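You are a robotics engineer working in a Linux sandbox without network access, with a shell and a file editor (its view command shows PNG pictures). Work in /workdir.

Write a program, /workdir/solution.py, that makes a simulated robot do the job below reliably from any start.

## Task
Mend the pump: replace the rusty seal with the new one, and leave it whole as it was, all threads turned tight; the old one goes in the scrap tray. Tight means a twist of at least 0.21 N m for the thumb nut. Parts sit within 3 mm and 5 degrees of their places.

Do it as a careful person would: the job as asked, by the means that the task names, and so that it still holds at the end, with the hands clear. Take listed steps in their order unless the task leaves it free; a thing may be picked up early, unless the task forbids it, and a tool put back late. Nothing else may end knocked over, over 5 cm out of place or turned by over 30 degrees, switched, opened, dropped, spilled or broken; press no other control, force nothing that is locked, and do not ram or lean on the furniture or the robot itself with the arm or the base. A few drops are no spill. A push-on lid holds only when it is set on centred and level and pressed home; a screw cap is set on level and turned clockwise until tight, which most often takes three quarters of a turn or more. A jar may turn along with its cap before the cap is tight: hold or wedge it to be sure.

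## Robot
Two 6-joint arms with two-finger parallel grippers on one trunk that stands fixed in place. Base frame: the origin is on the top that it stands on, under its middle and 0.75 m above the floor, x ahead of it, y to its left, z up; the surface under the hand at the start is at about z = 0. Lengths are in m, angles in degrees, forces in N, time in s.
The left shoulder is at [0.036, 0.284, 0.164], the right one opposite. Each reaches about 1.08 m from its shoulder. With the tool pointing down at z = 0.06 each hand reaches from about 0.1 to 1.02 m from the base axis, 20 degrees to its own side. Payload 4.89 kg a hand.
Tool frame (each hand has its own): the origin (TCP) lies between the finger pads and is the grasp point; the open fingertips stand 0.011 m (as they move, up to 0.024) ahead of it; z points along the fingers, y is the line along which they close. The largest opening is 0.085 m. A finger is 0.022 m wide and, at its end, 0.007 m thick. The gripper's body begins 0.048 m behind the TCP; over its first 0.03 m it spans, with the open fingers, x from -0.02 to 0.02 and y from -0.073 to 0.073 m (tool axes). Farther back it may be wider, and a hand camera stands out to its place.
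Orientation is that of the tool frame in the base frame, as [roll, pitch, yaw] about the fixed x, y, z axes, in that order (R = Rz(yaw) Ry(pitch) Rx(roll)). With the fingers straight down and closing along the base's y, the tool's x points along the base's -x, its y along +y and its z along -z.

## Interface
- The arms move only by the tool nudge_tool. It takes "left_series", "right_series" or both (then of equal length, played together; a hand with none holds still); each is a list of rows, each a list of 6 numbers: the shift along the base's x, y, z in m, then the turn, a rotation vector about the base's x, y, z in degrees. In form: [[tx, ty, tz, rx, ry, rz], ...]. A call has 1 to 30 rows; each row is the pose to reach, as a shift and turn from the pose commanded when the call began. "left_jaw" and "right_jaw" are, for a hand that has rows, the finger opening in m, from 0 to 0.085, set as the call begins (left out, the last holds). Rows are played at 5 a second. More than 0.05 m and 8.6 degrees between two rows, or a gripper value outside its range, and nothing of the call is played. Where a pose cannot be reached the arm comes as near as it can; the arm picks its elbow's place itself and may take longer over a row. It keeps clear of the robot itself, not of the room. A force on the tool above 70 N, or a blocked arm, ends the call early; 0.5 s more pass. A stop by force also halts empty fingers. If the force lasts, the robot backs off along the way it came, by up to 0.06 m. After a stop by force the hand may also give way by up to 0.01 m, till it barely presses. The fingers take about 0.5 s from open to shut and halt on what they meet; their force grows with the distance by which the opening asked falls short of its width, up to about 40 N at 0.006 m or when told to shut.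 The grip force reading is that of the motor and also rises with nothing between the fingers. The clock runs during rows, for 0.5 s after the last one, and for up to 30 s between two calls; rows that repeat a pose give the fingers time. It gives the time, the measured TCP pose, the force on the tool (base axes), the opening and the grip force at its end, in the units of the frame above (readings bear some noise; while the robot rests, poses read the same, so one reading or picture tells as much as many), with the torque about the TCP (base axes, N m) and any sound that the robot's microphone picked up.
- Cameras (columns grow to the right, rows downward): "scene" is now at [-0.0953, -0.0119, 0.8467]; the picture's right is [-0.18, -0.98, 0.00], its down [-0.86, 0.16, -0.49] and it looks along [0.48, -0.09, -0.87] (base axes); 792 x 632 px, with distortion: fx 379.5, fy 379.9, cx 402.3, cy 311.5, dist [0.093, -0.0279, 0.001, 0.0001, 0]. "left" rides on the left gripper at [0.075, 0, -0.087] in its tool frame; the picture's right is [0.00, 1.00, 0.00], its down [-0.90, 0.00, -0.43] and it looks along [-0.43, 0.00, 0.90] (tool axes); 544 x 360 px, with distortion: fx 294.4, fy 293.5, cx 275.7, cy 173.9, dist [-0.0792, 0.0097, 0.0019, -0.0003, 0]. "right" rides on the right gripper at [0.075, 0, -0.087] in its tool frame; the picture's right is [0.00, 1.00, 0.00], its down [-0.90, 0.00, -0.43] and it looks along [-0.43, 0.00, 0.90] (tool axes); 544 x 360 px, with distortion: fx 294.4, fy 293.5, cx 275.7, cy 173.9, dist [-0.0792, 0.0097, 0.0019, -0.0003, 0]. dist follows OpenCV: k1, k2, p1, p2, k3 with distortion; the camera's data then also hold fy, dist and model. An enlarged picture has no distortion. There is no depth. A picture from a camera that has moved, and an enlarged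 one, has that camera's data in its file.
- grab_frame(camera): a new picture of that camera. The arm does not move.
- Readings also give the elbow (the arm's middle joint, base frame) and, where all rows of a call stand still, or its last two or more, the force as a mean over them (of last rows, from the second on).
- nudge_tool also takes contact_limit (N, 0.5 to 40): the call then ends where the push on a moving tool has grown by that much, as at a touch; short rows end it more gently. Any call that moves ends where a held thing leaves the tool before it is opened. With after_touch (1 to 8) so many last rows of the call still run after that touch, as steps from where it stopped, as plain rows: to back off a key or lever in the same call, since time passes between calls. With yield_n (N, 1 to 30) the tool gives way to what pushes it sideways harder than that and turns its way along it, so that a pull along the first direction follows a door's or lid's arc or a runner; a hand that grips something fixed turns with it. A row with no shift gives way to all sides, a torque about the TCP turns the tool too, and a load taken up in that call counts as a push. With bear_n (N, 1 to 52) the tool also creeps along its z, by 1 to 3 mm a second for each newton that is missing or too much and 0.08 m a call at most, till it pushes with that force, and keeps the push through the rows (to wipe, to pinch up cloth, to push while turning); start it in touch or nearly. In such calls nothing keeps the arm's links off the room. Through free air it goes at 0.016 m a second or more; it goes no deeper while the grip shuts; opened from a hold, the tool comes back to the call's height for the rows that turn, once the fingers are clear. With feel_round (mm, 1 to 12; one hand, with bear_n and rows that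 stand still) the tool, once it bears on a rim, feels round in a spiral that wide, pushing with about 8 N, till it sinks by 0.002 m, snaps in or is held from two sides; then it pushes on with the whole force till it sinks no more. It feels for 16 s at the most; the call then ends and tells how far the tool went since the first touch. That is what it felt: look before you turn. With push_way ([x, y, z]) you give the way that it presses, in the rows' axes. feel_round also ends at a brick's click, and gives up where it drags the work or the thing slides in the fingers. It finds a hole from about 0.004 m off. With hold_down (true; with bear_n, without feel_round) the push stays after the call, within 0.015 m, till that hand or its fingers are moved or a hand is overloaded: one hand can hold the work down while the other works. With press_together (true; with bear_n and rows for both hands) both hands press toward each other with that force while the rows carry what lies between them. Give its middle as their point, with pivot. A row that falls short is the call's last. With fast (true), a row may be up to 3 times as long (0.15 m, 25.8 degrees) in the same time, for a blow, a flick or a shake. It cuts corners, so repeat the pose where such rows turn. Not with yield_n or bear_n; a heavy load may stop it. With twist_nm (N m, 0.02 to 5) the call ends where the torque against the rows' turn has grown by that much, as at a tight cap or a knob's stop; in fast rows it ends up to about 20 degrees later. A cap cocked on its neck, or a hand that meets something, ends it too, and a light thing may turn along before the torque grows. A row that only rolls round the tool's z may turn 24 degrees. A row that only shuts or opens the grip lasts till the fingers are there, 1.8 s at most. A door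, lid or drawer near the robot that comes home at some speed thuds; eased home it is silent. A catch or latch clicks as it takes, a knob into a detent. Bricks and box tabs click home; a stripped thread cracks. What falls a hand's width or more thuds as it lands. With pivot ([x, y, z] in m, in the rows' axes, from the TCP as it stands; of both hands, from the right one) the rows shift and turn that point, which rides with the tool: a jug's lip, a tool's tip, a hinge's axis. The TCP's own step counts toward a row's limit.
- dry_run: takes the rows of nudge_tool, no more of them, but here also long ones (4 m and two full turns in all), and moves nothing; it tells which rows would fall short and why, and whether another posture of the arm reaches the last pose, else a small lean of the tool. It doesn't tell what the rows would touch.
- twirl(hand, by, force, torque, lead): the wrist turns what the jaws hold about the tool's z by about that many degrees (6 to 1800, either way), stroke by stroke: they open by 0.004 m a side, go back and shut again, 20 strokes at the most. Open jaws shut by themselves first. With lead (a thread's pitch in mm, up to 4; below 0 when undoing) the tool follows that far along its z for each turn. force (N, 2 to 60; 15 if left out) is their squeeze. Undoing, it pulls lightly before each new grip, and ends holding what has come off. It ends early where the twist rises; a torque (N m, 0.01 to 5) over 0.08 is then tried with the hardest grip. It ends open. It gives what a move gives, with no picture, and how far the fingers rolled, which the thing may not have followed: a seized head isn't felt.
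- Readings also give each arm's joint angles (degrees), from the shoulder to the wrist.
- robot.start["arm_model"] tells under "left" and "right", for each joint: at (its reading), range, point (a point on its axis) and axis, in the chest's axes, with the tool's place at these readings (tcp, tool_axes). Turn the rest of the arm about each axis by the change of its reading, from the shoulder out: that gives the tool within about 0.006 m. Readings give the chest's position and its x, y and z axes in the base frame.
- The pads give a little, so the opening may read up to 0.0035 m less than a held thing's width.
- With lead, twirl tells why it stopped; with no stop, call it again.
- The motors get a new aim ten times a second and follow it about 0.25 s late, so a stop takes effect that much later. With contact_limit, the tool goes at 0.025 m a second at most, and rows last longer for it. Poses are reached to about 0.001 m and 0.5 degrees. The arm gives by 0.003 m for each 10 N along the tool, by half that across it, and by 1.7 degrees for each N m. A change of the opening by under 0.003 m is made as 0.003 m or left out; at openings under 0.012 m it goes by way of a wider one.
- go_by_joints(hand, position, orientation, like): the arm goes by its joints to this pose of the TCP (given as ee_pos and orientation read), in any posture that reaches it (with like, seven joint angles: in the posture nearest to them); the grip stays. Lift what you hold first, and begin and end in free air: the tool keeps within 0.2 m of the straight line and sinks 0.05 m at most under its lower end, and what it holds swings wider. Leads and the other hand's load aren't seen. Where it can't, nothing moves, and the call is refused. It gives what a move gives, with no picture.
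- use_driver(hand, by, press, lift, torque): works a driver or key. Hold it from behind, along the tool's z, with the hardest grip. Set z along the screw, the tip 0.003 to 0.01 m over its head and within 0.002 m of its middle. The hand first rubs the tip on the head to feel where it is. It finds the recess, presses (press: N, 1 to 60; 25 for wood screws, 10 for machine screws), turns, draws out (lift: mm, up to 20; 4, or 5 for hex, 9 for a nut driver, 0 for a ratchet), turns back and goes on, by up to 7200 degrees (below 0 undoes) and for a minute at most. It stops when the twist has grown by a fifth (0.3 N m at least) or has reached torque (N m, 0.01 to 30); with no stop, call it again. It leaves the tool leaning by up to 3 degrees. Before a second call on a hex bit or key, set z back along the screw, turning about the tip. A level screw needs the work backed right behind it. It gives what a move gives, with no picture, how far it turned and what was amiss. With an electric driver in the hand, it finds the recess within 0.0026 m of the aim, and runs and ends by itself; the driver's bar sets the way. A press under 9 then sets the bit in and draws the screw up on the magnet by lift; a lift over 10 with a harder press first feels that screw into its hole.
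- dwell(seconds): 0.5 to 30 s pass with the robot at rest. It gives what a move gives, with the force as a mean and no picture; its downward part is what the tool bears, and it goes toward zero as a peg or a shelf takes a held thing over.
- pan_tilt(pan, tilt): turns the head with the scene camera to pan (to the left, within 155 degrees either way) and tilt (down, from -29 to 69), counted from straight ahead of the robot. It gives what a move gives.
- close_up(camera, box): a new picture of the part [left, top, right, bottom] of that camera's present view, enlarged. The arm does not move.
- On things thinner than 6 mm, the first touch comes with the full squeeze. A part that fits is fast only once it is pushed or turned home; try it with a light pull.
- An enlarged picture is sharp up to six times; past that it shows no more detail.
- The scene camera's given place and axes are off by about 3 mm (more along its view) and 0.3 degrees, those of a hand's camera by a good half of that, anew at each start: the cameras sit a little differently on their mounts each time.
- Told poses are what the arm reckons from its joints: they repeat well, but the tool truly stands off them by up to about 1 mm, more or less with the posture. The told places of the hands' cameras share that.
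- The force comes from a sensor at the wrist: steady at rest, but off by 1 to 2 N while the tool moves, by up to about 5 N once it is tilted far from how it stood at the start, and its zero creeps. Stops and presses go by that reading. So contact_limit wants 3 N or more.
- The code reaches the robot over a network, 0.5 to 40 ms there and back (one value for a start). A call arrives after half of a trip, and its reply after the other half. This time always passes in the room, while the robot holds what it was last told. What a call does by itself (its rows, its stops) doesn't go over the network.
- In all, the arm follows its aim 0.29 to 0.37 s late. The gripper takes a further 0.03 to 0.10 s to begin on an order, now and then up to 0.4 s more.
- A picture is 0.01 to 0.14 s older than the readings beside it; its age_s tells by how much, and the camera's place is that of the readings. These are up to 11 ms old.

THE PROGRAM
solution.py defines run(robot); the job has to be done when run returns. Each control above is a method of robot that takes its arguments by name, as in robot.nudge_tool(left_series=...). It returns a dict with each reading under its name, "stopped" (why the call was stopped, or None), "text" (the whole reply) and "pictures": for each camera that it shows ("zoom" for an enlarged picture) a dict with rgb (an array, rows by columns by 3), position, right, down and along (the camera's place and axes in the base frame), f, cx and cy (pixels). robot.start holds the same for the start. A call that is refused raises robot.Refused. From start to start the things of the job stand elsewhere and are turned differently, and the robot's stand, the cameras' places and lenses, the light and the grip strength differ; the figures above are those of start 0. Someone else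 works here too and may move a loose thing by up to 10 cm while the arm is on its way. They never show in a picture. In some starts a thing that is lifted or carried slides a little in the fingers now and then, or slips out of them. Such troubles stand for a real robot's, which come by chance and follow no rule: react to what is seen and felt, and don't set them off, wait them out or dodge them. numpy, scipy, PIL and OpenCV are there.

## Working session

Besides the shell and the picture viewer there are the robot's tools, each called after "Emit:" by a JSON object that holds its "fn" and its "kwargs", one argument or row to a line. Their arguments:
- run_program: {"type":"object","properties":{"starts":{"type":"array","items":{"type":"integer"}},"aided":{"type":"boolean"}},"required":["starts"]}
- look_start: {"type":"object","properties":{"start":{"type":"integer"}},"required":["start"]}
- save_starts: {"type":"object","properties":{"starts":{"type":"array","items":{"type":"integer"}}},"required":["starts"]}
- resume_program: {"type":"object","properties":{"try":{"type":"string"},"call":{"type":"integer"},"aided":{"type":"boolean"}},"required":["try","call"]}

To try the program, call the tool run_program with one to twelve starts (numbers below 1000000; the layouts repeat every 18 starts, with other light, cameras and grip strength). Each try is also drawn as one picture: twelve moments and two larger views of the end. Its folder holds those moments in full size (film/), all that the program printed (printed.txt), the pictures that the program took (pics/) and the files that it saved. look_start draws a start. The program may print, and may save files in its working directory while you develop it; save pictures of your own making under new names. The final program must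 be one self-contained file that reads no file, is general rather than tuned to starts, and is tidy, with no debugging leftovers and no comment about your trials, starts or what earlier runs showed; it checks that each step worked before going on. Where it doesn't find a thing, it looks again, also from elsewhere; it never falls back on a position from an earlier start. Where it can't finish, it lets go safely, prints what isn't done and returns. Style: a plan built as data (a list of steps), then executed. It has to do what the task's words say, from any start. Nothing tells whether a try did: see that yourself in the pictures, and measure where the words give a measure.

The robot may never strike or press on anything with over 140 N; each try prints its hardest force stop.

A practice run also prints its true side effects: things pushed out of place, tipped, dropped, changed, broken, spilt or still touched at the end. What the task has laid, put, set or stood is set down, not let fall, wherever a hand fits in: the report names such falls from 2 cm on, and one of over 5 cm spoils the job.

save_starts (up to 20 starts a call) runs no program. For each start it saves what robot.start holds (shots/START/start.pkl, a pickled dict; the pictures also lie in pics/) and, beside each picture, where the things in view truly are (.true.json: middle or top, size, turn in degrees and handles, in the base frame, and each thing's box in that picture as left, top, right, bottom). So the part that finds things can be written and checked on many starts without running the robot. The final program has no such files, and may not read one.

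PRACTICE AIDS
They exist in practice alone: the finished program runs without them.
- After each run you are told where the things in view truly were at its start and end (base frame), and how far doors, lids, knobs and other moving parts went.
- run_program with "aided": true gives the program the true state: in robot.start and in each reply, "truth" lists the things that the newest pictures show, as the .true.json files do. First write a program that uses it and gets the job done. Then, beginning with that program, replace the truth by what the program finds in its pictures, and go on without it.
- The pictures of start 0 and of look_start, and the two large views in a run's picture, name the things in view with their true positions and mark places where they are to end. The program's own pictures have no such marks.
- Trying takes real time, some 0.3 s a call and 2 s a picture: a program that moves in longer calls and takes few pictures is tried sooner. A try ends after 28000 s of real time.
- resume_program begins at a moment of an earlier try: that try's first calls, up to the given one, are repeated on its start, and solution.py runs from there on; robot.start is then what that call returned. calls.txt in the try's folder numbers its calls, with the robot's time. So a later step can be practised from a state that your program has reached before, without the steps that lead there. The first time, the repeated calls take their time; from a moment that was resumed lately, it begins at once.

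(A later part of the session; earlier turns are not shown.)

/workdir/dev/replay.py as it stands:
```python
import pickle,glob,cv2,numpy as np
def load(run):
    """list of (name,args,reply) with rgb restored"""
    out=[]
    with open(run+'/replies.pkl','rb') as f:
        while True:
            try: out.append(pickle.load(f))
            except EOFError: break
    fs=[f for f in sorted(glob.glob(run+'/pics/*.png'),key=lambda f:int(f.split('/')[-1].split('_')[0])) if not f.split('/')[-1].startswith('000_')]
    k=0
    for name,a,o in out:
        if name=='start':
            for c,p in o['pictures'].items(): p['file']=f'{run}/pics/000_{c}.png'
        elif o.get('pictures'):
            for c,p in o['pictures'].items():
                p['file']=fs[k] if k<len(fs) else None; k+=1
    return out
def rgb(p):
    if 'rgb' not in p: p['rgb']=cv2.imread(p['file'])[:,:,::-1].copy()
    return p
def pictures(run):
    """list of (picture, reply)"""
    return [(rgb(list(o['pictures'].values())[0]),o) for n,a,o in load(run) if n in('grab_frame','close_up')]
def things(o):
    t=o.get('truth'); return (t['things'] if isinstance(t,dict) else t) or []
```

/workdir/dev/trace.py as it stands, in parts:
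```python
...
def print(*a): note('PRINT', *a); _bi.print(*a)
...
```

```bash
cd /workdir/dev; sed -n 1,270p p5_job.py
```

```text
# ---------------------------------------------------------------- the work

HOME_YAW = 180.0                        # the camera faces the robot unless there is a reason for another way
LEAN_RANGE = (-55.0, 35.0)              # how far the tool can lean at the bench, away from its camera and towards it
LOOKOUTS = [(0.25, -0.03, 0.43), (0.2, 0.2, 0.43), (0.3, -0.25, 0.43), (0.42, 0.05, 0.43)]
TIGHT = 0.3                             # N m


class Mechanic:
    """Does the steps of the job with the right hand. Each step can be begun again after a mishap."""

    def __init__(self, robot):
        self.left, self.hand = Hand(robot, "left"), Hand(robot, "right")
        self.eye, self.bench = Eye(self.hand), Bench()
        self.held, self.grip = None, None   # the part in the fingers, and its pose in the tool's frame

    # ---- getting about

    def check(self, stop_expected=False):
        """After a move: is the part still in the fingers, and did the move run to its end?"""
        if self.held and self.hand.gap < 0.6 * self.held.width:
            part = self.let_go(LOST)
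            raise Trouble(f"the {part.name} slipped out of the fingers")
        if self.hand.stopped and not stop_expected:
            raise Trouble(f"the arm stopped ({self.hand.stopped})")

    def go(self, goal, **options):
        self.hand.move(goal, **options)
        self.check()
        self.hand.settle()

    def feel(self, goal, force, step=0.002):
        """Go slowly towards the goal until something pushes back with that force; says whether it did."""
        touched = self.hand.move(goal, step=step, rest=0, contact_limit=force)
        self.check(stop_expected=True)
        return bool(touched)

    def room(self, poses, gap, load=None):
        return self.hand.shape.clearance(poses, gap, self.bench.obstacles(), load)

    def route(self, goal, gap):
        """The corners of the lowest clear way to the goal: up, across and down."""
        hand, load = self.hand, None
        if self.held:
            load = np.r_[self.grip.apply(self.held.middle), np.hypot(self.held.radius, self.held.height / 2)][None]
        for need in (0.02, 0.008):
            for detour in ([], [hand.shape.rolled(np.array(LOOKOUTS[0]), -UP, 0.0)]):
                for z in np.arange(max(hand.aim.p[2], goal.p[2]), 0.52, 0.025):
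                    corners = [Pose(at_height(pose.p, z), pose.R) for pose in (hand.aim, *detour, goal)]
                    way = corners[:1] + [pose for a, b in zip(corners, corners[1:]) for pose in hand.line(a, b, 0.02)]
                    if self.room([pose.shifted(-0.01 * UP) for pose in way], gap, load).min() > need and hand.reaches(way):
                        return corners + [goal]
        raise Trouble("there is no clear way for the arm")

    def travel(self, goal, jaw=None):
        for corner in self.route(goal, max(self.hand.gap, jaw or 0)):
            if np.abs(self.hand.row(corner) * (1000, 1000, 1000, 1, 1, 1)).max() > 0.5:
                self.go(corner, jaw=jaw if corner is goal else None)
        if jaw is not None and abs(self.hand.gap - jaw) > 0.002:
            self.hand.set_jaw(jaw)

    def choose(self, options, gap, away):
        """Of (cost, tool pose) options, the cheapest that the arm can come down to by way of away(pose).

        Little room on the way adds to the cost.
        """
        queue = [(cost, k, pose, None) for k, (cost, pose) in enumerate(options)
                 if abs(self.hand.shape.roll(pose)) < ROLL_LIMIT - 5]
        heapq.heapify(queue)
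        while queue:
            cost, k, pose, way = heapq.heappop(queue)
            if way is None:
                way = [away(pose).shifted(z * UP) for z in (0.2, 0.15, 0.1, 0.05, 0)] + self.hand.line(away(pose), pose, 0.02)
                room = self.room(way, gap).min()
                if room > 0.006:
                    heapq.heappush(queue, (cost + 400 * max(0.02 - room, 0), k, pose, way))
            elif self.hand.reaches(way):
                return pose
        raise Trouble("the hand cannot get there")

    # ---- looking

    def look_from(self, poses, centre=None, radius=None):
        """Pictures from those of the poses that the arm can get to."""
        views = []
        for pose in poses:
            if self.room([pose], 0.085)[0] > 0.01 and self.hand.reaches([pose]):
                self.travel(pose, jaw=None if self.held else 0.085)
                views.append(self.eye.look(centre, radius))
        return views

    def poses_around(self, p, yaws=(20, 110, 200, 290)):
        """Upright poses at p with the camera facing those ways, in the order that suits the wrist."""
        shape, p = self.hand.shape, np.array(p, float)
        rolls = sorted(np.clip(shape.roll(Pose(p, tool_down(yaw))), -ROLL_LIMIT, ROLL_LIMIT) for yaw in yaws)
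        if self.hand.roll > (rolls[0] + rolls[-1]) / 2:
            rolls.reverse()
        return [shape.rolled(p, -UP, roll) for roll in rolls]

    def look_at_pump(self, height, yaws):
        p = self.bench.pump.p
        return self.look_from(self.poses_around(p + height * UP, yaws), p + 0.16 * UP, 0.075)

    def check_pump(self, part=None):
        """Look into the pump from two sides to bring its place up to date, and to see that a part just fitted sits right."""
        bench, facing = self.bench, HOME_YAW
        if part:
            part.state, part.pose = SEATED, bench.pump * part.seat
            facing = azimuth(part.pose.p - bench.pump.p) if part.seat.p[:2].any() else facing
        views = self.look_at_pump(0.225, (facing - 65, facing + 65))
        found = bench.fit_pump(views, 0.002, (4, 2, 1.2, 0.7, 0.5, 0.4))
        if part and not (found and bench.confirm(part, views, (0.001, 0.001, 0.002, 2.0, 2.0, 1.0)) and bench.is_home(part)):
            part.state = LOST
            raise Trouble(f"the {part.name} does not sit in its place")
        bench.place_pump(bench.pump)

    def examine(self, part, place):
        """Look at that place from three sides to see whether the part is there and how it lies."""
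        views = []
        for side in (180.0, 300.0, 60.0):
            options = [(abs(aside) / 5 + abs(lean - 20) / 4 + 80 * back, Pose(place, tool_down(side + aside, lean)).backed(back))
                       for aside in (0, -25, 25, -50, 50) for lean in (20, 0, -15) for back in (0.11, 0.17, 0.24, 0.31)]
            try:
                pose = self.choose(options, 0.085, lambda pose: pose.shifted(0.01 * UP))
            except Trouble:
                continue
            views += self.look_from([pose], place, part.radius + 0.03)
        return len(views) > 1 and self.bench.make_out(part, views, place)

    def search(self, part):
        """Find a part: first around the place where it was last seen, then all over the bench."""
        stations = [np.array(lookout) for lookout in LOOKOUTS]
        if part.pose is not None:
            stations.insert(0, at_height(part.pose.p, 0.3))
        for station in stations:
            views = self.look_from(self.poses_around(station))
            if any(self.examine(part, place) for place in self.bench.sightings(part, views)):
                part.state = RESTING
                return
        raise Trouble(f"the {part.name} was not found")

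    def check_grip(self):
        """Look at the part in the fingers, in which it may have slid, and note how it sits."""
        part, tool = self.held, self.hand.pose
        view = self.eye.look((tool * self.grip).apply(part.middle + 0.01 * UP), max(part.radius, 0.05) + 0.015)
        pose, axes = view.tool * self.grip, view.tool.R
        steady = fit_edges([view], part.shape, pose, (0.0003, 0.0002, 0.0002, 0.2, 0.4, 0.4), axes=axes, reaches=(1.2, 0.7, 0.5, 0.4))
        shifts = grid(0.009, 0.001, axes[:, 0], axes[:, 2])
        pose = pose.shifted(shifts[np.argmax(edge_scores([view], part.shape, pose, shifts, 0.001))])
        slid = fit_edges([view], part.shape, pose, (0.002, 0.0003, 0.002, 0.3, 2.0, 1.0), axes=axes)
        self.grip = view.tool.inverse() * (slid if slid.share > steady.share + 0.08 else steady).pose
        return view

    # ---- taking and leaving

    def grasps(self, part):
        """Ways to take the part as (cost, tool pose); the best ones let the hand set it down upright."""
        axis, handle = part.pose.R[:, 2], part.shape[part.handle, 4:].mean()
        anchor = part.pose.apply(handle * UP)
        headroom = anchor[2] - part.lowest(part.pose) - 0.002
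        level = unit(np.cross(UP if part.pose.tilt > 10 else heading(HOME_YAW), axis))
        for clock in np.arange(0.0, 360.0, 15.0):
            y = turn(clock * axis) @ level
            for pitch in np.arange(-170.0, 181.0, 10.0):
                z = turn(pitch * y) @ -axis
                x = np.cross(y, z)
                if z[2] < -0.55 and abs(y[2]) < 0.65:
                    depth = min(handle - part.tips, (headroom - 0.011 * abs(x[2])) / -z[2])
                    tilt_left = abs(pitch + np.clip(-pitch, *LEAN_RANGE))
                    cost = tilt_left + 0.4 * abs(pitch) + 0.01 * abs(wrap(azimuth(x) - HOME_YAW))
                    if depth > -0.002:
                        yield cost, Pose(anchor, np.stack([x, y, z], 1)).backed(tip_reach(part.width) - depth)

    def best_grasp(self, part):
        return self.choose(self.grasps(part), part.jaw, lambda pose: pose.backed(0.1))

    def close_in(self, part, grasp):
        """Bring the open fingers about the part, looking on the way whether it is still there."""
        hold = part.pose.inverse() * grasp
        self.travel(grasp.backed(0.1), jaw=part.jaw)
        for back in (0.1, 0.04, 0.0):
            goal = (part.pose * hold).backed(back)
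            if back == 0.04:
                self.go(goal)
            blocked_way = back == 0 and self.feel(goal, 6, step=0.004)
            if blocked_way or not self.bench.confirm(part, [self.eye.look(part.centre, part.radius + 0.015)]):
                part.state = LOST
                self.go(grasp.backed(0.1))
                raise Trouble(f"the {part.name} is not where it was")
        if np.linalg.norm((part.pose * hold).p - self.hand.aim.p) > 0.001:
            self.go(part.pose * hold)

    def grasp(self, part):
        """Shut the fingers on the part and note how it sits in them."""
        self.hand.set_jaw(0.0)
        view = self.eye.look(part.centre, part.radius + 0.015)
        if not self.bench.confirm(part, [view]) or abs(self.hand.gap + 0.001 - part.width) > 0.004:
            part.state = LOST
            self.hand.set_jaw(part.jaw)
            self.go(self.hand.aim.backed(0.06))
            raise Trouble(f"the fingers did not get hold of the {part.name}")
        self.held, self.grip, part.state = part, view.tool.inverse() * part.pose, HELD

    def let_go(self, state):
        part, self.held = self.held, None
        part.pose, part.state = self.hand.pose * self.grip, state
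        return part

    def release(self, state):
        """Open the fingers and draw the hand back."""
        part = self.let_go(state)
        self.hand.set_jaw(part.jaw)
        self.go(self.hand.aim.backed(0.06), step=0.015)
        return part

    def lift(self):
        if self.feel(self.hand.aim.backed(0.05), 15, step=0.005):
            raise Trouble(f"the {self.release(LOST).name} is stuck")

    def take(self, part):
        """Get the part into the fingers and off its support."""
        if self.held is not part:
            if part.state == LOST:
                self.search(part)
            self.close_in(part, self.best_grasp(part))
            self.grasp(part)
            self.lift()

    @property
    def pitch(self):
        """The lean of the tool at which the part in the fingers stands upright."""
        return float(np.degrees(np.arctan2(-self.grip.R[0, 2], -self.grip.R[2, 2])))

    def take_square(self, part):
        """Take the part from straight above; one that lies or is badly placed is first stood on a free spot."""
        for _ in range(6):
            self.take(part)
            if self.grip.tilt > 175:
                return
            self.set_down(self.bench.free_spots(part))
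        raise Trouble(f"the {part.name} could not be stood upright")

    def set_down(self, spots, leans=(0,)):
        """Set the held part down on the first of the spots that suits, as nearly upright as the hand can."""
        part, hand, options = self.held, self.hand, []
        lean = np.clip(self.pitch, *LEAN_RANGE)
        for extra in leans:
            for yaw in np.arange(-180.0, 180.0, 20.0):
                tool = Pose(np.zeros(3), tool_down(HOME_YAW + yaw, lean + extra))
                balls = gripper_balls(part.jaw)
                lowest = min(part.lowest(tool * self.grip), (tool.apply(balls[:, :3])[:, 2] - balls[:, 3]).min() - 0.0015)
                offset = at_height((tool * self.grip).apply(part.middle), lowest)
                options += [(0.5 * k + 0.02 * abs(yaw) + 0.3 * abs(extra), tool.shifted(spot - offset)) for k, spot in enumerate(spots)]
        goal = self.choose(options, part.jaw, lambda pose: pose.shifted(0.05 * UP))
        self.travel(goal.shifted(0.05 * UP))
        before = self.grip
        self.check_grip()
        goal = goal.shifted(max((goal * before).p[2] - (goal * self.grip).p[2], 0) * UP)
        if self.feel(goal.shifted(0.01 * UP), 5, step=0.005):
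            self.go(goal.shifted(0.06 * UP))
            self.bench.rule_out(hand.pose.p)
            raise Trouble(f"something is in the way of the {part.name}")
        self.feel(goal.shifted(-0.012 * UP), 4)
        self.release(RESTING)
        if part.pose.tilt < 30:
            part.pose = Pose(at_height(part.pose.p, spots[0][2]), swing(part.pose.R[:, 2], UP) @ part.pose.R)
        seen = self.bench.confirm(part, [self.eye.look(part.centre, part.radius + 0.015)])
        if not (seen and part.pose.tilt < 30 or self.examine(part, part.centre)):
```

```bash
cd /workdir/dev; sed -n 270,510p p5_job.py
```

```text
        if not (seen and part.pose.tilt < 30 or self.examine(part, part.centre)):
            part.state = LOST

    def insert(self, part, rise=0.0, slack=0.002):
        """Lower the held part into its place, till it rests within the slack of that much above it."""
        hand, bench = self.hand, self.bench

        def tool_at(spin):
            return (bench.pump * part.seat * standing(rise * UP, spin)) * self.grip.inverse()

        spins = np.arange(-180.0, 180.0, 15.0) if not part.symmetry else np.array([0.0, -1, 1]) * part.symmetry
        hover = (STUD_TOP + 0.012 - part.seat.p[2] - rise) * UP
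        options = [(0.02 * abs(spin), tool_at(spin)) for spin in spins]
        chosen = self.choose(options, part.jaw, lambda pose: pose.shifted(hover))
        spin = next(spin for spin, (_, pose) in zip(spins, options) if pose is chosen)
        for aside in [np.zeros(3)] * 2 + list(0.001 * heading(np.arange(0.0, 360.0, 90.0))):
            self.travel(tool_at(spin).shifted(hover))
            view = self.check_grip()
            bench.fit_pump([view], 0.0003, (1.2, 0.7, 0.5, 0.4), [(part.shape, view.tool * self.grip)])
            goal = tool_at(spin).shifted(aside)
            self.go(goal.shifted(hover - 0.006 * UP))
            self.feel(goal.shifted(-0.008 * UP), 8)
            if hand.pose.p[2] - goal.p[2] < slack:
                return
            self.go(goal.shifted(hover), step=0.01)
        self.set_down(bench.free_spots(part))
        raise Trouble(f"the {part.name} does not go into its place")

    def over_stud(self, nut, roll):
        """The tool's pose for turning a nut where it now sits on its stud."""
        stud = (self.bench.pump * nut.seat).p
        return self.hand.shape.rolled(at_height(stud, nut.pose.p[2] + nut.tips + tip_reach(nut.width)), -UP, roll)

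    def stroke(self, nut, angle, **options):
        """Grip the nut and turn it clockwise by that angle, following its thread as far as its seat."""
        roll, lead = self.hand.roll, PITCH if angle < 0 or nut.pose.p[2] > nut.seat.p[2] else 0.0
        self.hand.spin(angle, 0.0, lead, **options)
        nut.pose = nut.pose.shifted(-lead * (self.hand.roll - roll) / 360 * UP)

    # ---- the steps of the plan

    def clear_view(self):
        """Swing the idle left arm aside."""
        self.left.move(self.left.shape.rolled(np.array([0.2, 0.9, 0.45]), -UP, 60.0))
        self.bench.fixtures += self.left.shape.solids(self.left.pose, self.left.gap)

    def survey(self):
        """Find the pump, the tray and the new seal, and true the camera's seat against the pump."""
        bench, views = self.bench, []
        for lookout in LOOKOUTS:
            views += self.look_from(self.poses_around(lookout))
            if bench.find_pump(views) and bench.find_tray(views):
                break
        else:
            raise Trouble("the pump or the scrap tray was not found")
        bench.chart_room(views)
        bench.fit_pump(views, 0.004, (8, 6, 4, 3, 2))
        close = self.look_at_pump(0.3, (0, 120, 240)) + self.look_at_pump(0.225, (60, 180, 300))
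        fit = bench.fit_pump(close + views, 0.003, (5, 4, 3, 2, 1.2, 0.7, 0.5, 0.4, 0.4), mount_slack=(0.002, 0.2))
        if not fit:
            raise Trouble("the pump could not be made out")
        self.eye.mount = self.eye.mount * fit.mount
        seal = bench.parts["new seal"]
        for place in bench.sightings(seal, views):
            seal.pose = standing(at_height(place, 0.0))
            if bench.confirm(seal, views):
                seal.state = RESTING
                return
        self.search(seal)

    def unscrew(self, nut):
        hand = self.hand
        if nut.state == LOST:
            self.search(nut)
        if self.held is not nut and self.bench.on_stud(nut):
            self.close_in(nut, self.over_stud(nut, ROLL_LIMIT))
            nut.state, top = RESTING, nut.seat.p[2] + THREAD
            for _ in range(12):
                self.stroke(nut, -ROLL_LIMIT - hand.roll)
                if nut.pose.p[2] > top - 0.0008 and self.comes_off():
                    break
                hand.set_jaw(nut.width + 0.009)
                hand.spin(ROLL_LIMIT - hand.roll, None)
            else:
                raise Trouble(f"{nut.name} does not come off")
            self.held, nut.state = nut, HELD
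            self.grip = hand.aim.inverse() * standing(hand.aim.p - (nut.tips + tip_reach(nut.width)) * UP)
            self.lift()
        self.lay_aside(nut)

    def comes_off(self, pull=0.0024):
        """Pull lightly at what is in the fingers; if it stays fast the hand goes back."""
        hand = self.hand
        hand.play([np.zeros(6)] * 2)
        start, force = hand.aim, hand.force[2]
        hand.move(start.shifted(pull * UP), rest=2)
        if force - hand.force[2] < 3.5:
            return True
        hand.move(start, rest=0)
        return False

    def lay_aside(self, part):
        self.take(part)
        self.set_down(self.bench.free_spots(part))
        self.check_pump()

    def pull_off(self, cap):
        hand = self.hand
        if cap.state == SEATED:
            self.close_in(cap, self.best_grasp(cap))
            self.grasp(cap)
            start, force = hand.aim, hand.force[2]
            for pull in np.arange(0.003, 0.0161, 0.001):
                hand.move(start.shifted(pull * UP), rest=2)
                self.check()
                if force - hand.force[2] < 4 or hand.pose.p[2] > start.p[2] + 0.003:
                    break
            if force - hand.force[2] >= 4:
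                self.go(start, step=0.002)
                self.release(SEATED)
                raise Trouble("the shaft cap does not come off")
            self.lift()
        self.lay_aside(cap)

    def look_for_tray(self):
        bench = self.bench
        views = self.look_from(self.poses_around(at_height(bench.tray.p, 0.3), (HOME_YAW - 90, HOME_YAW)))
        if not bench.find_tray(views):
            for lookout in LOOKOUTS:
                if bench.find_tray(self.look_from(self.poses_around(lookout))):
                    return
            raise Trouble("the scrap tray was not found")

    def scrap(self, seal):
        bench = self.bench
        self.look_for_tray()
        self.take(seal)
        spots = sorted(grid(0.023, 0.015), key=np.linalg.norm)
        self.set_down(list(bench.tray.apply(np.array(spots) + TRAY_FLOOR * UP)), leans=(0, -15, 15, -30, 30))
        self.look_for_tray()
        if seal.state == LOST or not bench.in_tray(seal):
            raise Trouble("the rusty seal is not in the tray")
        self.check_pump()

    def fit(self, part):
        self.take_square(part)
        self.insert(part)
        self.release(LOST)
        self.check_pump(part)

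    def press_on(self, cap):
        self.take_square(cap)
        self.insert(cap, slack=0.009)
        self.feel(self.hand.aim.shifted(-0.03 * UP), 40)
        if self.comes_off(0.0018):
            raise Trouble("the shaft cap does not hold")
        self.release(LOST)
        self.check_pump(cap)

    def screw_on(self, nut):
        hand = self.hand
        if nut.state == LOST:
            self.search(nut)
        if self.held is nut or not self.bench.on_stud(nut):
            self.take_square(nut)
            self.insert(nut, rise=THREAD, slack=0.003)
            self.release(RESTING)
            nut.pose = self.bench.pump * nut.seat.shifted(THREAD * UP)
        self.close_in(nut, self.over_stud(nut, -ROLL_LIMIT))
        nut.state = RESTING
        for _ in range(14):
            if nut.pose.p[2] > nut.seat.p[2] + 0.0016:
                self.stroke(nut, ROLL_LIMIT - hand.roll, twist_nm=TIGHT)
            else:
                self.stroke(nut, min(ROLL_LIMIT - hand.roll, 280), rate=10.0, twist_nm=TIGHT)
            tight = "torque" in (hand.stopped or "") and abs(hand.torque[2]) > 0.25
            hand.set_jaw(nut.width + 0.009)
            if tight:
                break
            hand.spin(-ROLL_LIMIT - hand.roll, None)
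        self.go(hand.aim.backed(0.05), step=0.015)
        self.check_pump(nut)
        if not tight:
            nut.state = RESTING
            raise Trouble(f"{nut.name} does not get tight")

    def withdraw(self):
        self.travel(self.hand.shape.rolled(np.array([0.35, -0.2, 0.43]), -UP, 0.0), jaw=0.085)

    def give_up(self):
        """Set down what is held and get the hand clear."""
        for action in (lambda: self.held and self.set_down(self.bench.free_spots(self.held)), self.withdraw):
            try:
                action()
            except (Trouble, self.hand.robot.Refused):
                pass


def make_plan(mechanic):
    """The job as a list of steps, each as (what it does, action, parts it handles)."""
    part = mechanic.bench.parts
    nuts = [part[f"nut {k}"] for k in (1, 2, 3)]
    return [("swing the left arm aside", mechanic.clear_view, []),
            ("find the pump and the scrap tray", mechanic.survey, []),
            *[(f"unscrew {nut.name}", mechanic.unscrew, [nut]) for nut in nuts],
            ("take off the cover", mechanic.lay_aside, [part["cover"]]),
            ("take out the diffuser", mechanic.lay_aside, [part["diffuser"]]),
            ("pull off the shaft cap", mechanic.pull_off, [part["shaft cap"]]),
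            ("take out the impeller", mechanic.lay_aside, [part["impeller"]]),
            ("put the rusty seal in the scrap tray", mechanic.scrap, [part["rusty seal"]]),
            ("fit the new seal", mechanic.fit, [part["new seal"]]),
            ("fit the impeller", mechanic.fit, [part["impeller"]]),
            ("press on the shaft cap", mechanic.press_on, [part["shaft cap"]]),
            ("fit the diffuser", mechanic.fit, [part["diffuser"]]),
            ("fit the cover", mechanic.fit, [part["cover"]]),
            *[(f"screw {nut.name} tight", mechanic.screw_on, [nut]) for nut in nuts],
            ("draw the hand clear", mechanic.withdraw, [])]


def run(robot):
    mechanic = Mechanic(robot)
    plan = make_plan(mechanic)
    for number, (task, action, parts) in enumerate(plan):
        for _ in range(6):
            try:
                action(*parts)
                break
            except (Trouble, robot.Refused) as trouble:
                print(f"{task}: {trouble}")
        else:
            mechanic.give_up()
            print("Not done: " + "; ".join(step[0] for step in plan[number:]) + ".")
            return
    print("The pump is mended.")
```

```bash
cd /workdir/dev; cat mock.py trace.py harness.py build.sh ed.py
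```

```text
"""toy stand-in for the robot: painter's renderer + kinematic contacts. usage: mock.py layout [drop=name:pose ...]"""
import sys,os,pickle,json,glob,time
W='/workdir/'; sys.path.insert(0,W+'dev')
src=''.join(open(W+'dev/'+n+'.py').read() for n in ('p1_geom','p2_vision','p3_hand','p4_bench','p5_job','harness','trace'))
lay=int(sys.argv[1]); opts=sys.argv[2:]; out=f'/tmp/mock{lay}'; os.makedirs(out,exist_ok=True); os.chdir(out)
for f in glob.glob('*'): os.remove(f)
open('prog.py','w').write(src); exec(compile(src,'prog.py','exec'))
rng=np.random.default_rng(lay+len(opts))
RGB=dict(teal=(55,105,120),blue=(55,95,180),brass=(170,130,40),red=(180,55,50),rust=(135,85,62),white=(215,207,188),dark=(40,40,42),wood=(165,138,103),floor=(175,115,95),paper=(190,190,190),steel=(170,170,175))
LAY={0:(.145,.1,.155,-.23,0,.097,-.118,.357,.308,-88),2:(.195,.1,.167,-.083,-124,.088,.171,.422,.36,-94),3:(.195,.15,.06,-.15,10,.344,.208,.5,.313,-89),5:(.195,.1,.19,-.11,30,.031,-.206,.467,.293,-88),
 11:(.145,.05,.003,-.227,40,.385,.012,.374,.328,-91),14:(.145,0,.16,-.19,60,-.002,-.194,.4,.27,-100),16:(.195,.05,.2,-.26,90,.072,.093,.423,.216,-92),4:(.195,.1,.21,-.23,90,.258,-.096,.466,.287,-71)}[lay%18]
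def ring_quads(shape,cols,n=36):
    Q,C=[],[]; o=heading(np.linspace(0,360,n+1))
    for (x,y,r,b,lo,hi),c in zip(shape,cols):
        prof=[(r,z) for z in np.linspace(lo,hi,int((hi-lo)/0.008)+2)]+[(q,hi) for q in np.linspace(r,b,int((r-b)/0.008)+2)[1:]]+([(b,z) for z in np.linspace(hi,lo,int((hi-lo)/0.008)+2)[1:]] if b else [(0,lo)])+[(q,lo) for q in np.linspace(b,r,int((r-b)/0.008)+2)[1:]]
        for (r0,z0),(r1,z1) in zip(prof,prof[1:]):
            if r0==r1==0: continue
            A,B=r0*o+(x,y,z0),r1*o+(x,y,z1); Q.append(np.stack([A[:-1],A[1:],B[1:],B[:-1]],1)); C+=[RGB[c]]*n
    return np.concatenate(Q),np.array(C,float)
def box_quads(lo,hi,c,step=0.015):
    Q=[]; lo,hi=np.array(lo,float),np.array(hi,float)
    for k in range(3):
        i,j=(k+1)%3,(k+2)%3; a=np.linspace(lo[i],hi[i],int((hi[i]-lo[i])/step)+2); b=np.linspace(lo[j],hi[j],int((hi[j]-lo[j])/step)+2)
        for s,v in((-1,lo[k]),(1,hi[k])):
            for a0,a1 in zip(a,a[1:]):
                for b0,b1 in zip(b,b[1:]):
                    q=np.zeros((4,3)); q[:,k]=v; q[:,i]=(a0,a1,a1,a0); q[:,j]=(b0,b0,b1,b1); Q.append(q[::s])
    return np.array(Q),np.array([RGB[c]]*len(Q),float)
class Mock:
    class Refused(Exception): pass
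    def __init__(s):
        st=pickle.load(open(W+'shots/0/start.pkl','rb')); s.start=dict(st); s.t=0; s.npic=0
        s.aim={h:Hand(s,h).pose for h in('left','right')}; s.pose=dict(s.aim); s.gap=0.085; s.F=np.zeros(3); s.T=np.zeros(3)
        p=st['pictures']['right']; s.p=p; s.seat=s.pose['right'].inverse()*View(p,Pose(np.zeros(3)),Pose(np.zeros(3)),0).camera
        s.mount=Pose(rng.normal(0,0.001,3),turn(rng.normal(0,0.1,3)))
        s.pump=standing([LAY[0],LAY[1],0]); s.tray=standing([LAY[2],LAY[3],0],LAY[4]); s.leaf=standing([LAY[7],LAY[8],0],LAY[9]+90)*standing([-0.0965,-0.21,0])
        s.parts=make_parts(); s.held=None; s.lifts={}
        for q in s.parts.values():
            q.pose=s.pump*q.seat; q.quads=ring_quads(q.shape,q.colours); q.fast='nut' in q.name or 'cap' in q.name; q.turned=0
        s.parts['new seal'].pose=standing([LAY[5],LAY[6],0])
        s.static=[(ring_quads(np.vstack([HOUSING,MOTOR]),['teal','teal','steel']+['teal']*3+['steel']*3+['teal']*2),s.pump),(box_quads((0,-.087,.12),(.035,-.054,.15),'brass'),s.pump),(box_quads((-.12,-.027,0),(.07,.027,.118),'dark'),standing([0,0,0])),(box_quads((0,0,0),(.32,.42,.002),'paper',.04),s.leaf*Pose(np.zeros(3),turn([0,-55,0])))]
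        s.static+=[(box_quads(a,b,'brass'),s.tray) for a,b in(((-.06,-.05,0),(-.057,.05,.028)),((.057,-.05,0),(.06,.05,.028)),((-.06,-.05,0),(.06,-.047,.028)),((-.06,.047,0),(.06,.05,.028)))]
        s.ground=[(box_quads((-1,-1.2,-.76),(1,1.2,-.75),'floor',.2),standing([0,0,0])),(box_quads((LAY[0]+.45,-1.2,-.7),(LAY[0]+.46,1.2,.3),'paper',.1),standing([0,0,0])),(box_quads((-.06,-.6,-.02),(LAY[0]+.45,.9,0),'wood',.05),standing([0,0,0])),(box_quads((-.06,-.05,0),(.06,.05,.004),'brass'),s.tray)]
        s.events=dict(o.split('=') for o in opts)
    def render(s,f,cx,cy,dist):
        told=s.pose['right']*s.seat; pic=dict(position=told.p.round(4),right=told.R[:,0],down=told.R[:,1],along=told.R[:,2],f=f,cx=cx,cy=cy,dist=dist,rgb=np.zeros((4,4,3)))
        v=View(pic,s.seat,s.mount,0); im=np.full((720,1088,3),120,np.uint8); tip=tip_reach(s.gap); g=s.gap/2
        fingers=[(box_quads((-.011,a,tip-.045),(.011,a+.008,tip),'dark',.008),s.pose['right']) for a in(g,-g-.008)]
        for group in [[x] for x in s.ground]+[s.static+[(q.quads,q.pose) for q in s.parts.values()]+fingers]:
            Q=np.concatenate([P.apply(q) for (q,c),P in group]); C=np.concatenate([c for (q,c),P in group])
            N=unit(np.cross(Q[:,2]-Q[:,0],Q[:,3]-Q[:,1])); M=Q.mean(1); L=(Q-v.camera.p)@v.camera.R
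            uv=v.project(Q); ok=(((v.camera.p-M)*N).sum(1)>0)&(L[...,2]>0.01).all(1)&(uv.max(1)>0).all(1)&(uv.min(1)<(544,360)).all(1)
            C=(C*((0.72+0.28*N[:,2]+0.05*N[:,0])*(1+0.8*np.clip(M[:,2],0,1)))[:,None]).clip(0,255); uv=((uv*2+0.5)*16).round().astype(np.int32)
            for k in sorted(np.nonzero(ok)[0],key=(-np.linalg.norm(M-v.camera.p,axis=1)).__getitem__): cv2.fillConvexPoly(im,uv[k],C[k].tolist(),8,4)
        pic['rgb']=(cv2.resize(im,(544,360),interpolation=cv2.INTER_AREA)+rng.normal(0,2,(360,544,3))).clip(0,255).astype(np.uint8)
        s.npic+=1; cv2.imwrite('%03d.png'%s.npic,pic['rgb'][:,:,::-1]); return pic
    def truth(s): return [dict(name='thumb nut' if 'nut' in q.name else _NAMES.get(q.name,q.name),centre=q.pose.apply(q.height/2*UP).round(4).tolist(),tilt=round(q.pose.tilt),yaw=round(q.pose.yaw)) for q in s.parts.values()]
    def grab_frame(s,camera): return dict(pictures={camera:s.render(s.p['f'],s.p['cx'],s.p['cy'],s.p['dist'])},truth=s.truth())
    def close_up(s,camera,box):
        assert 0<=box[0]<box[2]<=544 and 0<=box[1]<box[3]<=360,box
        k=360/(box[3]-box[1]); return dict(pictures={'zoom':s.render(s.p['f']*k,(s.p['cx']-box[0])*k,(s.p['cy']-box[1])*k,np.zeros(5))},truth=s.truth())
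    def dry_run(s,right_series): assert len(right_series)<=30; return {}
    def support(s,q,pose):
        if gap_xy(pose.p,s.pump.p)<0.08 and pose.p[2]>0.1:
            if 'nut' in q.name: return 0.1685 if min(gap_xy(pose.p,x) for x in s.pump.apply(STUDS))<0.001 else 0.1785
            return q.seat.p[2] if gap_xy(pose.p,s.pump.p)<(0.0012 if q.symmetry else 0.002) else 0.17
        return 0.004 if (np.abs(s.tray.inverse().apply(pose.p)[:2])<(.055,.045)).all() else 0.0
    def rest(s,q,tilt=None):
        a=q.pose.R[:,2]; t=q.pose.tilt if tilt is None else tilt; h=unit(at_height(a,0)) if tilt is None else heading(rng.uniform(0,360))
        c=q.centre; R=swing(a,UP if t<50 else h if t<130 else -UP)@q.pose.R; q.pose=Pose(c-R@q.middle,R); q.pose=q.pose.shifted((s.support(q,q.pose)-q.lowest(q.pose))*UP)
    def nudge_tool(s,left_series=None,right_series=None,right_jaw=None,contact_limit=None,twist_nm=None):
        h='left' if left_series else 'right'; rows=np.array(left_series or right_series); assert 1<=len(rows)<=30; a0=s.aim[h]; prev=a0; stop=None
        for r in rows:
            P=Pose(a0.p+r[:3],turn(r[3:])@a0.R); d=turn_between(prev.R,P.R)
            assert np.linalg.norm(P.p-prev.p)<=0.05 and (np.linalg.norm(d)<=8.6 or np.linalg.norm(d)<=24 and np.linalg.norm(np.cross(d,P.R[:,2]))<0.1),(r,d); prev=P
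        if right_jaw is not None:
            T=s.pose['right']
            if right_jaw>0.01:
                if s.held:
                    q,s.held=s.held,None
                    if not q.fast:
                        z=q.lowest(q.pose); s.rest(q)
                        if z-q.lowest(q.pose)>0.01: note('MOCK fall',z-q.lowest(q.pose))
                s.gap=right_jaw
            elif not s.held:
                s.gap=0
                for q in s.parts.values():
                    l=T.inverse().apply(q.pose.apply(q.shape[q.handle,4:].mean()*UP))
                    if abs(l[0])<0.01 and abs(l[1])<0.007 and 0.012<l[2]<0.027:
                        if not q.fast: q.pose=q.pose.shifted(-l[1]*T.R[:,1])
                        s.held,s.gap,s.grip=q,q.width,T.inverse()*q.pose; s.z0=T.p[2]; s.lifts[q.name]=s.lifts.get(q.name,0)+(not q.fast or 'cap' in q.name)
        for r in rows:
            s.t+=0.2; P=Pose(a0.p+r[:3],turn(r[3:])@a0.R); roll=turn_between(s.aim[h].R,P.R)@P.R[:,2]; s.aim[h]=s.pose[h]=P; q=s.held; s.F=np.zeros(3); s.T=np.zeros(3)
            if h=='left': continue
            assert abs(ArmShape(s.start,h).roll(P))<175
            for q2 in s.parts.values():
                if q2 is not q and 'move:'+q2.name in s.events and q2.pose.p[2]<0.01 and not q and np.linalg.norm(P.p-q2.pose.p)<0.14 and s.t>100: q2.pose=q2.pose.shifted(0.09*heading(float(s.events.pop('move:'+q2.name)))); note('MOCK moved')
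            if not q: continue
            new=P*s.grip
            if 'nut' in q.name and abs(roll)>9 and abs(new.p[2]-0.165)<0.006:
                if not q.fast and roll>0: q.fast,q.turned=True,2160
                if q.fast:
                    q.turned-=roll; q.pose=standing(at_height(q.pose.p,0.161+max(q.turned,0)/360*PITCH)); q.fast=q.turned<=2160
                    if q.turned<-25 and twist_nm: stop='the torque grew'; s.T[2]=-.4; break
                    continue
            if q.fast:
                s.F[2]=(q.pose.p[2]-new.p[2])/0.0003
                if 'cap' in q.name and s.F[2]<-20: q.fast=False
                else: s.pose[h]=P.shifted((q.pose.p[2]-new.p[2])*UP); continue
            dip=max(s.support(q,new)-q.lowest(new),s.support(q,new)*(new.p[2]<0.1)-(P.apply([[x,0,tip_reach(s.gap)] for x in(-.011,.011)])[:,2].min()),0); s.F[2]=dip/0.0003; s.pose[h]=P.shifted(dip*UP); q.pose=s.pose[h]*s.grip
            if 'cap' in q.name and s.F[2]>25 and new.p[2]>0.1: q.fast=True
            if contact_limit and s.F[2]>contact_limit: stop="the commanded pose now lies on the row's line"; s.aim[h]=s.pose[h]; s.F[2]=1; break
            k=f'{q.name}:{s.lifts[q.name]}'
            if 'slide:'+k in s.events and P.p[2]>s.z0+0.06: s.grip=s.grip.shifted(np.array(eval(s.events.pop('slide:'+k)))/1000); note('MOCK slide')
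            if 'drop:'+k in s.events and P.p[2]>s.z0+0.06:
                x,y,z,t=eval(s.events.pop('drop:'+k)); q.pose=standing([x,y,z]); s.rest(q,t)
                if z: q.pose=q.pose.shifted((z-q.lowest(q.pose))*UP)
                s.held=None; s.gap=0; stop='the held thing left the tool'; note('MOCK drop',q.pose.p); break
        o=dict(s.start,time=s.t,stopped=stop,text='',pictures={}); s.t+=0.5
        for g in('left','right'):
            o[g+'_ee_pos']=s.pose[g].p.round(4).tolist(); o[g+'_orientation']=Rotation.from_matrix(s.pose[g].R).as_euler('xyz',degrees=True).round(1).tolist()
        o.update(right_ft_force=s.F.round(1).tolist(),right_ft_torque=s.T.tolist(),right_finger_gap=round(s.gap,4)); return o
m=Mock(); t0=time.time(); run(m)
_bi.print('sim %.0f s, real %.0f s, %d pictures'%(m.t,time.time()-t0,m.npic),'unused',m.events)
_bi.print(' | '.join('%s %s %s'%(q.name,_mm((m.pump*q.seat).inverse().apply(q.pose.p)),q.fast) for q in m.parts.values()))


# ---- tracing of the vision results (development only)
_R = [None]; _fits = []
def print(*a): note('PRINT', *a); _bi.print(*a)
def _mm(v): return (np.array(v) * 1000).round(1).tolist()
_NAMES = {'cover': 'pump cover', 'diffuser': 'diffuser plate'}
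def _true(part, pose):
    name = 'thumb nut' if 'nut' in part.name else _NAMES.get(part.name, part.name)
    c = pose.apply(part.height / 2 * UP)
    xs = sorted((x for x in _R[0].truth if x['name'] == name), key=lambda x: np.linalg.norm(np.array(x['centre']) - c))
    return 'TRUE %s tilt %s yaw %s' % (xs[0]['centre'], xs[0].get('tilt'), xs[0]['yaw']) if xs else ''
_fit_edges = fit_edges
def fit_edges(*a, **k):
    f = _fit_edges(*a, **k); _fits.append(f); del _fits[:-40]; return f
def _wrap(cls, name, after):
    fn = getattr(cls, name)
    def w(self, *a, **k):
        t = _time.time(); r = fn(self, *a, **k); after(self, r, *a, **k)
        if _time.time() - t > 6 and cls is Bench: note('   SLOW', name, round(_time.time() - t))
        return r
    setattr(cls, name, w)
def _confirm(s, r, part, views, *a):
    f = _fits[-1]; note('   confirm', part.name, r, _mm(f.pose.p), 'tilt %.1f yaw %.1f share %.2f n %d col %.2f' % (f.pose.tilt, f.pose.yaw, f.share, f.count, part.colour_share(views, f.pose, s.bodies(but=part))), _true(part, f.pose))
_wrap(Bench, 'confirm', _confirm)
_wrap(Bench, 'fit_pump', lambda s, r, views, *a, **k: note('   pump', _mm(_fits[-1].pose.p)[:2], 'yaw %.2f share %.2f n %d views %d' % (_fits[-1].pose.yaw, _fits[-1].share, _fits[-1].count, len(views)), ('mount %s %s' % (_mm(r.mount.p), turn_between(np.eye(3), r.mount.R).round(2))) if r and k.get('mount_slack') else ''))
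_wrap(Bench, 'sightings', lambda s, r, part, *a: note('   sightings', part.name, [_mm(p) for p in r]))
_wrap(Bench, 'find_tray', lambda s, r, *a: note('   tray', r, s.tray and (_mm(s.tray.p), s.tray.yaw)))
_wrap(Mechanic, 'check_grip', lambda s, r: note('   grip', s.held.name, _mm(s.grip.p), 'tilt %.1f' % s.grip.tilt, 'steady %.2f slid %.2f n %d' % (_fits[-2].share, _fits[-1].share, _fits[-2].count), 'slid at', _mm((r.tool.inverse() * _fits[-1].pose).p), 'world', _mm((r.tool * s.grip).p), _true(s.held, r.tool * s.grip)))
_wrap(Mechanic, 'grasp', lambda s, r, part: note('   grasped', part.name, _mm(s.grip.p), 'tilt %.1f' % s.grip.tilt))
_wrap(Mechanic, 'choose', lambda s, r, *a: note('   chose', _mm(r.p), 'yaw %.0f lean %.0f' % (r.yaw, 180 - r.tilt), 'dry', _R[0].dry))
_make_plan = make_plan
def make_plan(m):
    _R[0] = m.hand.robot; _R.append(m)
    def logged(task, action):
        def f(*a): note('STEP', task); return action(*a)
        return f
    return [(t, logged(t, a), p) for t, a, p in _make_plan(m)]


# ================= development harness (not part of the final program)
import pickle as _pickle, time as _time, traceback as _tb, builtins as _bi
def note(*a):
    with open('log.txt', 'a') as f: _bi.print(*a, file=f)
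def _things(o):
    t = o.get('truth')
    return (t['things'] if isinstance(t, dict) else t) or []
class _Spy:
    def __init__(s, robot):
        s._r = robot; s.start = robot.start; s.Refused = robot.Refused; s.n = 0; s.pics = 0; s.dry = 0; s.truth = []; s.last = robot.start
        s._keep('start', {}, robot.start)
    def _keep(s, name, k, o):
        o = dict(o)
        if o.get('pictures'):
            o['pictures'] = {c: {a: b for a, b in p.items() if a != 'rgb'} for c, p in o['pictures'].items()}
        with open('replies.pkl', 'ab') as f: _pickle.dump((name, k, o), f)
    def __getattr__(s, name):
        fn = getattr(s._r, name)
        def call(**k):
            t = _time.time()
            try: o = fn(**k)
            except s.Refused as e:
                note('  REFUSED', name, e); s._keep(name, k, {'refused': str(e)}); raise
            s.n += 1
            if name != 'dry_run': s._keep(name, k, o)
            if 'time' in o: s.last = o
            if name in ('close_up', 'grab_frame'):
                s.pics += 1; s.truth = _things(o)
                note('  #%d picture %d %s %s' % (s.n, s.pics, name, k))
            elif name == 'dry_run':
                s.dry += 1
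                for a in o:
                    if 'short' in a: note('  dry', str(o[a])[:150])
            else:
                h = k.get('hand') or ('left' if 'left_series' in k else 'right')
                rows = k.get(h + '_series', [])
                extra = {a: b for a, b in k.items() if 'series' not in a}
                snd = [l for l in o['text'].split('\n') if 'sound' in l or 'hear' in l]
                note('  #%d t=%.0f(%.0fs) %s %s n=%d %s | p %s o %s F %s T %s gap %s %s q6 %s%s%s' % (s.n, o['time'], _time.time() - t, h[0], name[:5], len(rows), extra, o[h + '_ee_pos'], o[h + '_orientation'], o[h + '_ft_force'], o[h + '_ft_torque'], o[h + '_finger_gap'], o[h + '_finger_force'], o[h + '_joint angles'][6], ' STOP ' + o['stopped'][:110] if o['stopped'] else '', ' ' + str(snd) if snd else ''))
            return o
        return call
_plain_run = run
def run(robot):
    try: _plain_run(_Spy(robot))
    except Exception:
        note(_tb.format_exc()); _bi.print(_tb.format_exc()[-600:])
#!/bin/bash
# build.sh [extra footer files]  -> solution.py
cd /workdir; cat dev/p1_geom.py dev/p2_vision.py dev/p3_hand.py dev/p4_bench.py dev/p5_job.py "$@" > solution.py
def edit(f,*pairs):
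    s=open(f).read()
    for a,b in pairs:
        assert s.count(a)==1,(f,a,s.count(a))
        s=s.replace(a,b)
    open(f,'w').write(s)
def between(f,a,b,new):
    s=open(f).read(); i=s.index(a); j=s.index(b,i); open(f,'w').write(s[:i]+new+s[j:])
P1,P2,P3,P4,P5=['/workdir/dev/'+n+'.py' for n in ('p1_geom','p2_vision','p3_hand','p4_bench','p5_job')]
```

```bash
cd /workdir; ls; ls runs | tail -30; ls shots; python3 - <<'E'
import json,glob
for f in sorted(glob.glob('shots/0/**/*.true.json',recursive=True))[:1]:
    d=json.load(open(f)); 
    for t in (d['things'] if isinstance(d,dict) else d): print(t)
E
cat dev/vis.py
```

```text
dev
pics
runs
shots
solution.py
start0
v
007_start7
007_start8
007_start9
008_start4
008_start7
008_start9
009_start18
009_start19
009_start20
009_start21
009_start22
009_start23
009_start25
009_start29
009_start30
009_start32
009_start33
009_start34
010_start37
010_start40
010_start42
010_start44
010_start46
010_start47
010_start49
010_start53
010_start55
010_start58
010_start60
010_start66
0
1
10
11
12
13
14
15
16
17
2
3
4
5
6
7
8
9
{'name': 'new seal', 'centre': [0.097, -0.118, 0.006], 'size': [0.026, 0.026, 0.012], 'yaw': -12.0, 'tilt': 0, 'foot_top_z': [0.0, 0.012]}
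{'name': 'diffuser plate', 'centre': [0.145, 0.1, 0.158], 'size': [0.082, 0.082, 0.022], 'yaw': -90.0, 'tilt': 0, 'foot_top_z': [0.147, 0.169]}
{'name': 'pump cover', 'centre': [0.154, 0.1, 0.176], 'size': [0.127, 0.126, 0.044], 'yaw': -90.0, 'tilt': 0, 'foot_top_z': [0.154, 0.198]}
{'name': 'shaft cap', 'centre': [0.145, 0.1, 0.165], 'size': [0.02, 0.02, 0.014], 'yaw': -90.0, 'tilt': 0, 'foot_top_z': [0.157, 0.172]}
{'name': 'thumb nut', 'centre': [0.207, 0.1, 0.169], 'size': [0.028, 0.028, 0.016], 'yaw': -90.0, 'tilt': 0, 'foot_top_z': [0.161, 0.177]}
{'name': 'thumb nut', 'centre': [0.114, 0.154, 0.169], 'size': [0.028, 0.028, 0.016], 'yaw': -90.0, 'tilt': 0, 'foot_top_z': [0.161, 0.177]}
{'name': 'thumb nut', 'centre': [0.114, 0.046, 0.169], 'size': [0.028, 0.028, 0.016], 'yaw': -90.0, 'tilt': 0, 'foot_top_z': [0.161, 0.177]}
{'name': 'pump scrap', 'top': [0.155, -0.23, 0.004], 'size': [0.114, 0.094], 'yaw': -90.0}
{'name': 'spares box', 'centre': [0.505, -0.34, 0.035], 'size': [0.17, 0.1, 0.07], 'yaw': -96.0, 'tilt': 0, 'foot_top_z': [0.0, 0.07], 'box': [-13, 54, 17, 124]}
{'name': 'leaflet', 'centre': [0.357, 0.308, 0.133], 'size': [0.42, 0.193, 0.265], 'yaw': -88.0, 'tilt': 0, 'foot_top_z': [0.0, 0.265], 'box': [122, -19, 510, 53]}
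import sys; sys.path.insert(0,'/workdir/dev')
from replay import *; from mont import mont
import json
exec(open('/workdir/dev/p1_geom.py').read()); exec(open('/workdir/dev/p2_vision.py').read())
NOM=Pose(np.array([0.075,0,-0.087]),np.array([[0,1,0],[-0.9022,0,-0.4313],[-0.4313,0,0.9022]]).T)
I=Pose(np.zeros(3))
def mkview(p,gap=0.085,mount=I):
    v=View(p,NOM,mount,gap); v.raw=p['rgb']; return v
def views_of(run,mount=I):
    out=[]; gap=0.085
    for n,a,o in load(run):
        if 'right_finger_gap' in o: gap=o['right_finger_gap']
        if n in('grab_frame','close_up'):
            p=list(o['pictures'].values())[0]
            if p['file'] is None: break
            v=mkview(rgb(p),gap,mount); v.things=things(o); out.append(v)
    return out
def file_view(f,gap,mount=I):
    p=json.load(open(f[:-4]+'.json')); p['file']=f; return mkview(rgb(p),gap,mount)
def overlay(v,bodies,scale=2,others=(),mask=False):
    im=cv2.resize(v.raw[:,:,::-1],None,fx=scale,fy=scale,interpolation=cv2.INTER_CUBIC)
    if mask:
        uu,vv=np.meshgrid(np.arange(0,544,4.),np.arange(0,360,4.)); d=np.stack([(uu-v.middle[0])/v.focal[0],(vv-v.middle[1])/v.focal[1],np.ones_like(uu)],-1)
        P=v.camera.apply(d.reshape(-1,3)*0.3)
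        for u in v.project(P[~v.shows(P)]): cv2.circle(im,tuple(((u+0.5)*scale).astype(int).tolist()),1,(255,0,255),-1)
    for shape,pose in bodies:
        P,N=visible_edges(v,shape,pose,others)
        for u in v.project(P): cv2.circle(im,tuple((((u+0.5)*scale-0.5)*16).astype(int).tolist()),16,(0,255,0),-1,cv2.LINE_AA,4)
    return im
def three(*row,yaw=0.):
    return [(*(62*heading(a+yaw)[:2]),*row) for a in (0.,120.,240.)]
def circle_fit(items,shape,k,which,top,reach=0.001,free=(1,1),others=()):
    """items: (view,pose); fit radius/height of one circle of ring(s) k; returns r,z (mm), mean distinctness"""
    ks=np.atleast_1d(k); r=shape[ks[0],2 if which=='o' else 3]; z=shape[ks[0],5 if top else 4]; r0,z0=r,z
    for it in range(3):
        A,b,w=[],[],[]
        for v,pose in items:
          for k in ks:
            out=heading(np.linspace(0,360,90,endpoint=False)); c=at_height(shape[k],0)
            seen=in_sight(v,pose.apply(c+r0*out+z0*UP),[(shape,pose),*others])
            P=pose.apply(c+r*out+z*UP)[seen]; o=out[seen]@pose.R.T
            if len(P)<3: continue
            N=unit(np.cross(unit(P-v.camera.p),np.cross(UP,o))); off,d=edge_offsets(v,P,N,reach)
            A.append(np.c_[(N*o).sum(1)*free[0],N[:,2]*free[1]]); b.append(off); w.append(d)
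        if not A: return None
        A,b,w=np.vstack(A),np.concatenate(b),np.concatenate(w); x=np.zeros(2)
        for _ in range(6):
            ww=w/(1+((b-A@x)/0.0003)**2); x=np.linalg.solve(A.T@(A*ww[:,None])+0.05*np.eye(2),A.T@(ww*b))
        r+=x[0]; z+=x[1]
    return round(r*1000,2),round(z*1000,2),round(float(w.mean()),2),round(float(np.median(np.abs(b-A@x)))*1000,2),len(b)
def all_truth(run):
    T={}
    for n,a,o in load(run):
        for x in things(o): T.setdefault(x['name'],x)
    lay=int(run.split('start')[-1])%18
    for f in glob.glob(f'/workdir/shots/{lay}/pics/*.true.json'):
        t=json.load(open(f))
        for x in (t['things'] if isinstance(t,dict) else t): T.setdefault(x['name'],x)
    return T
```

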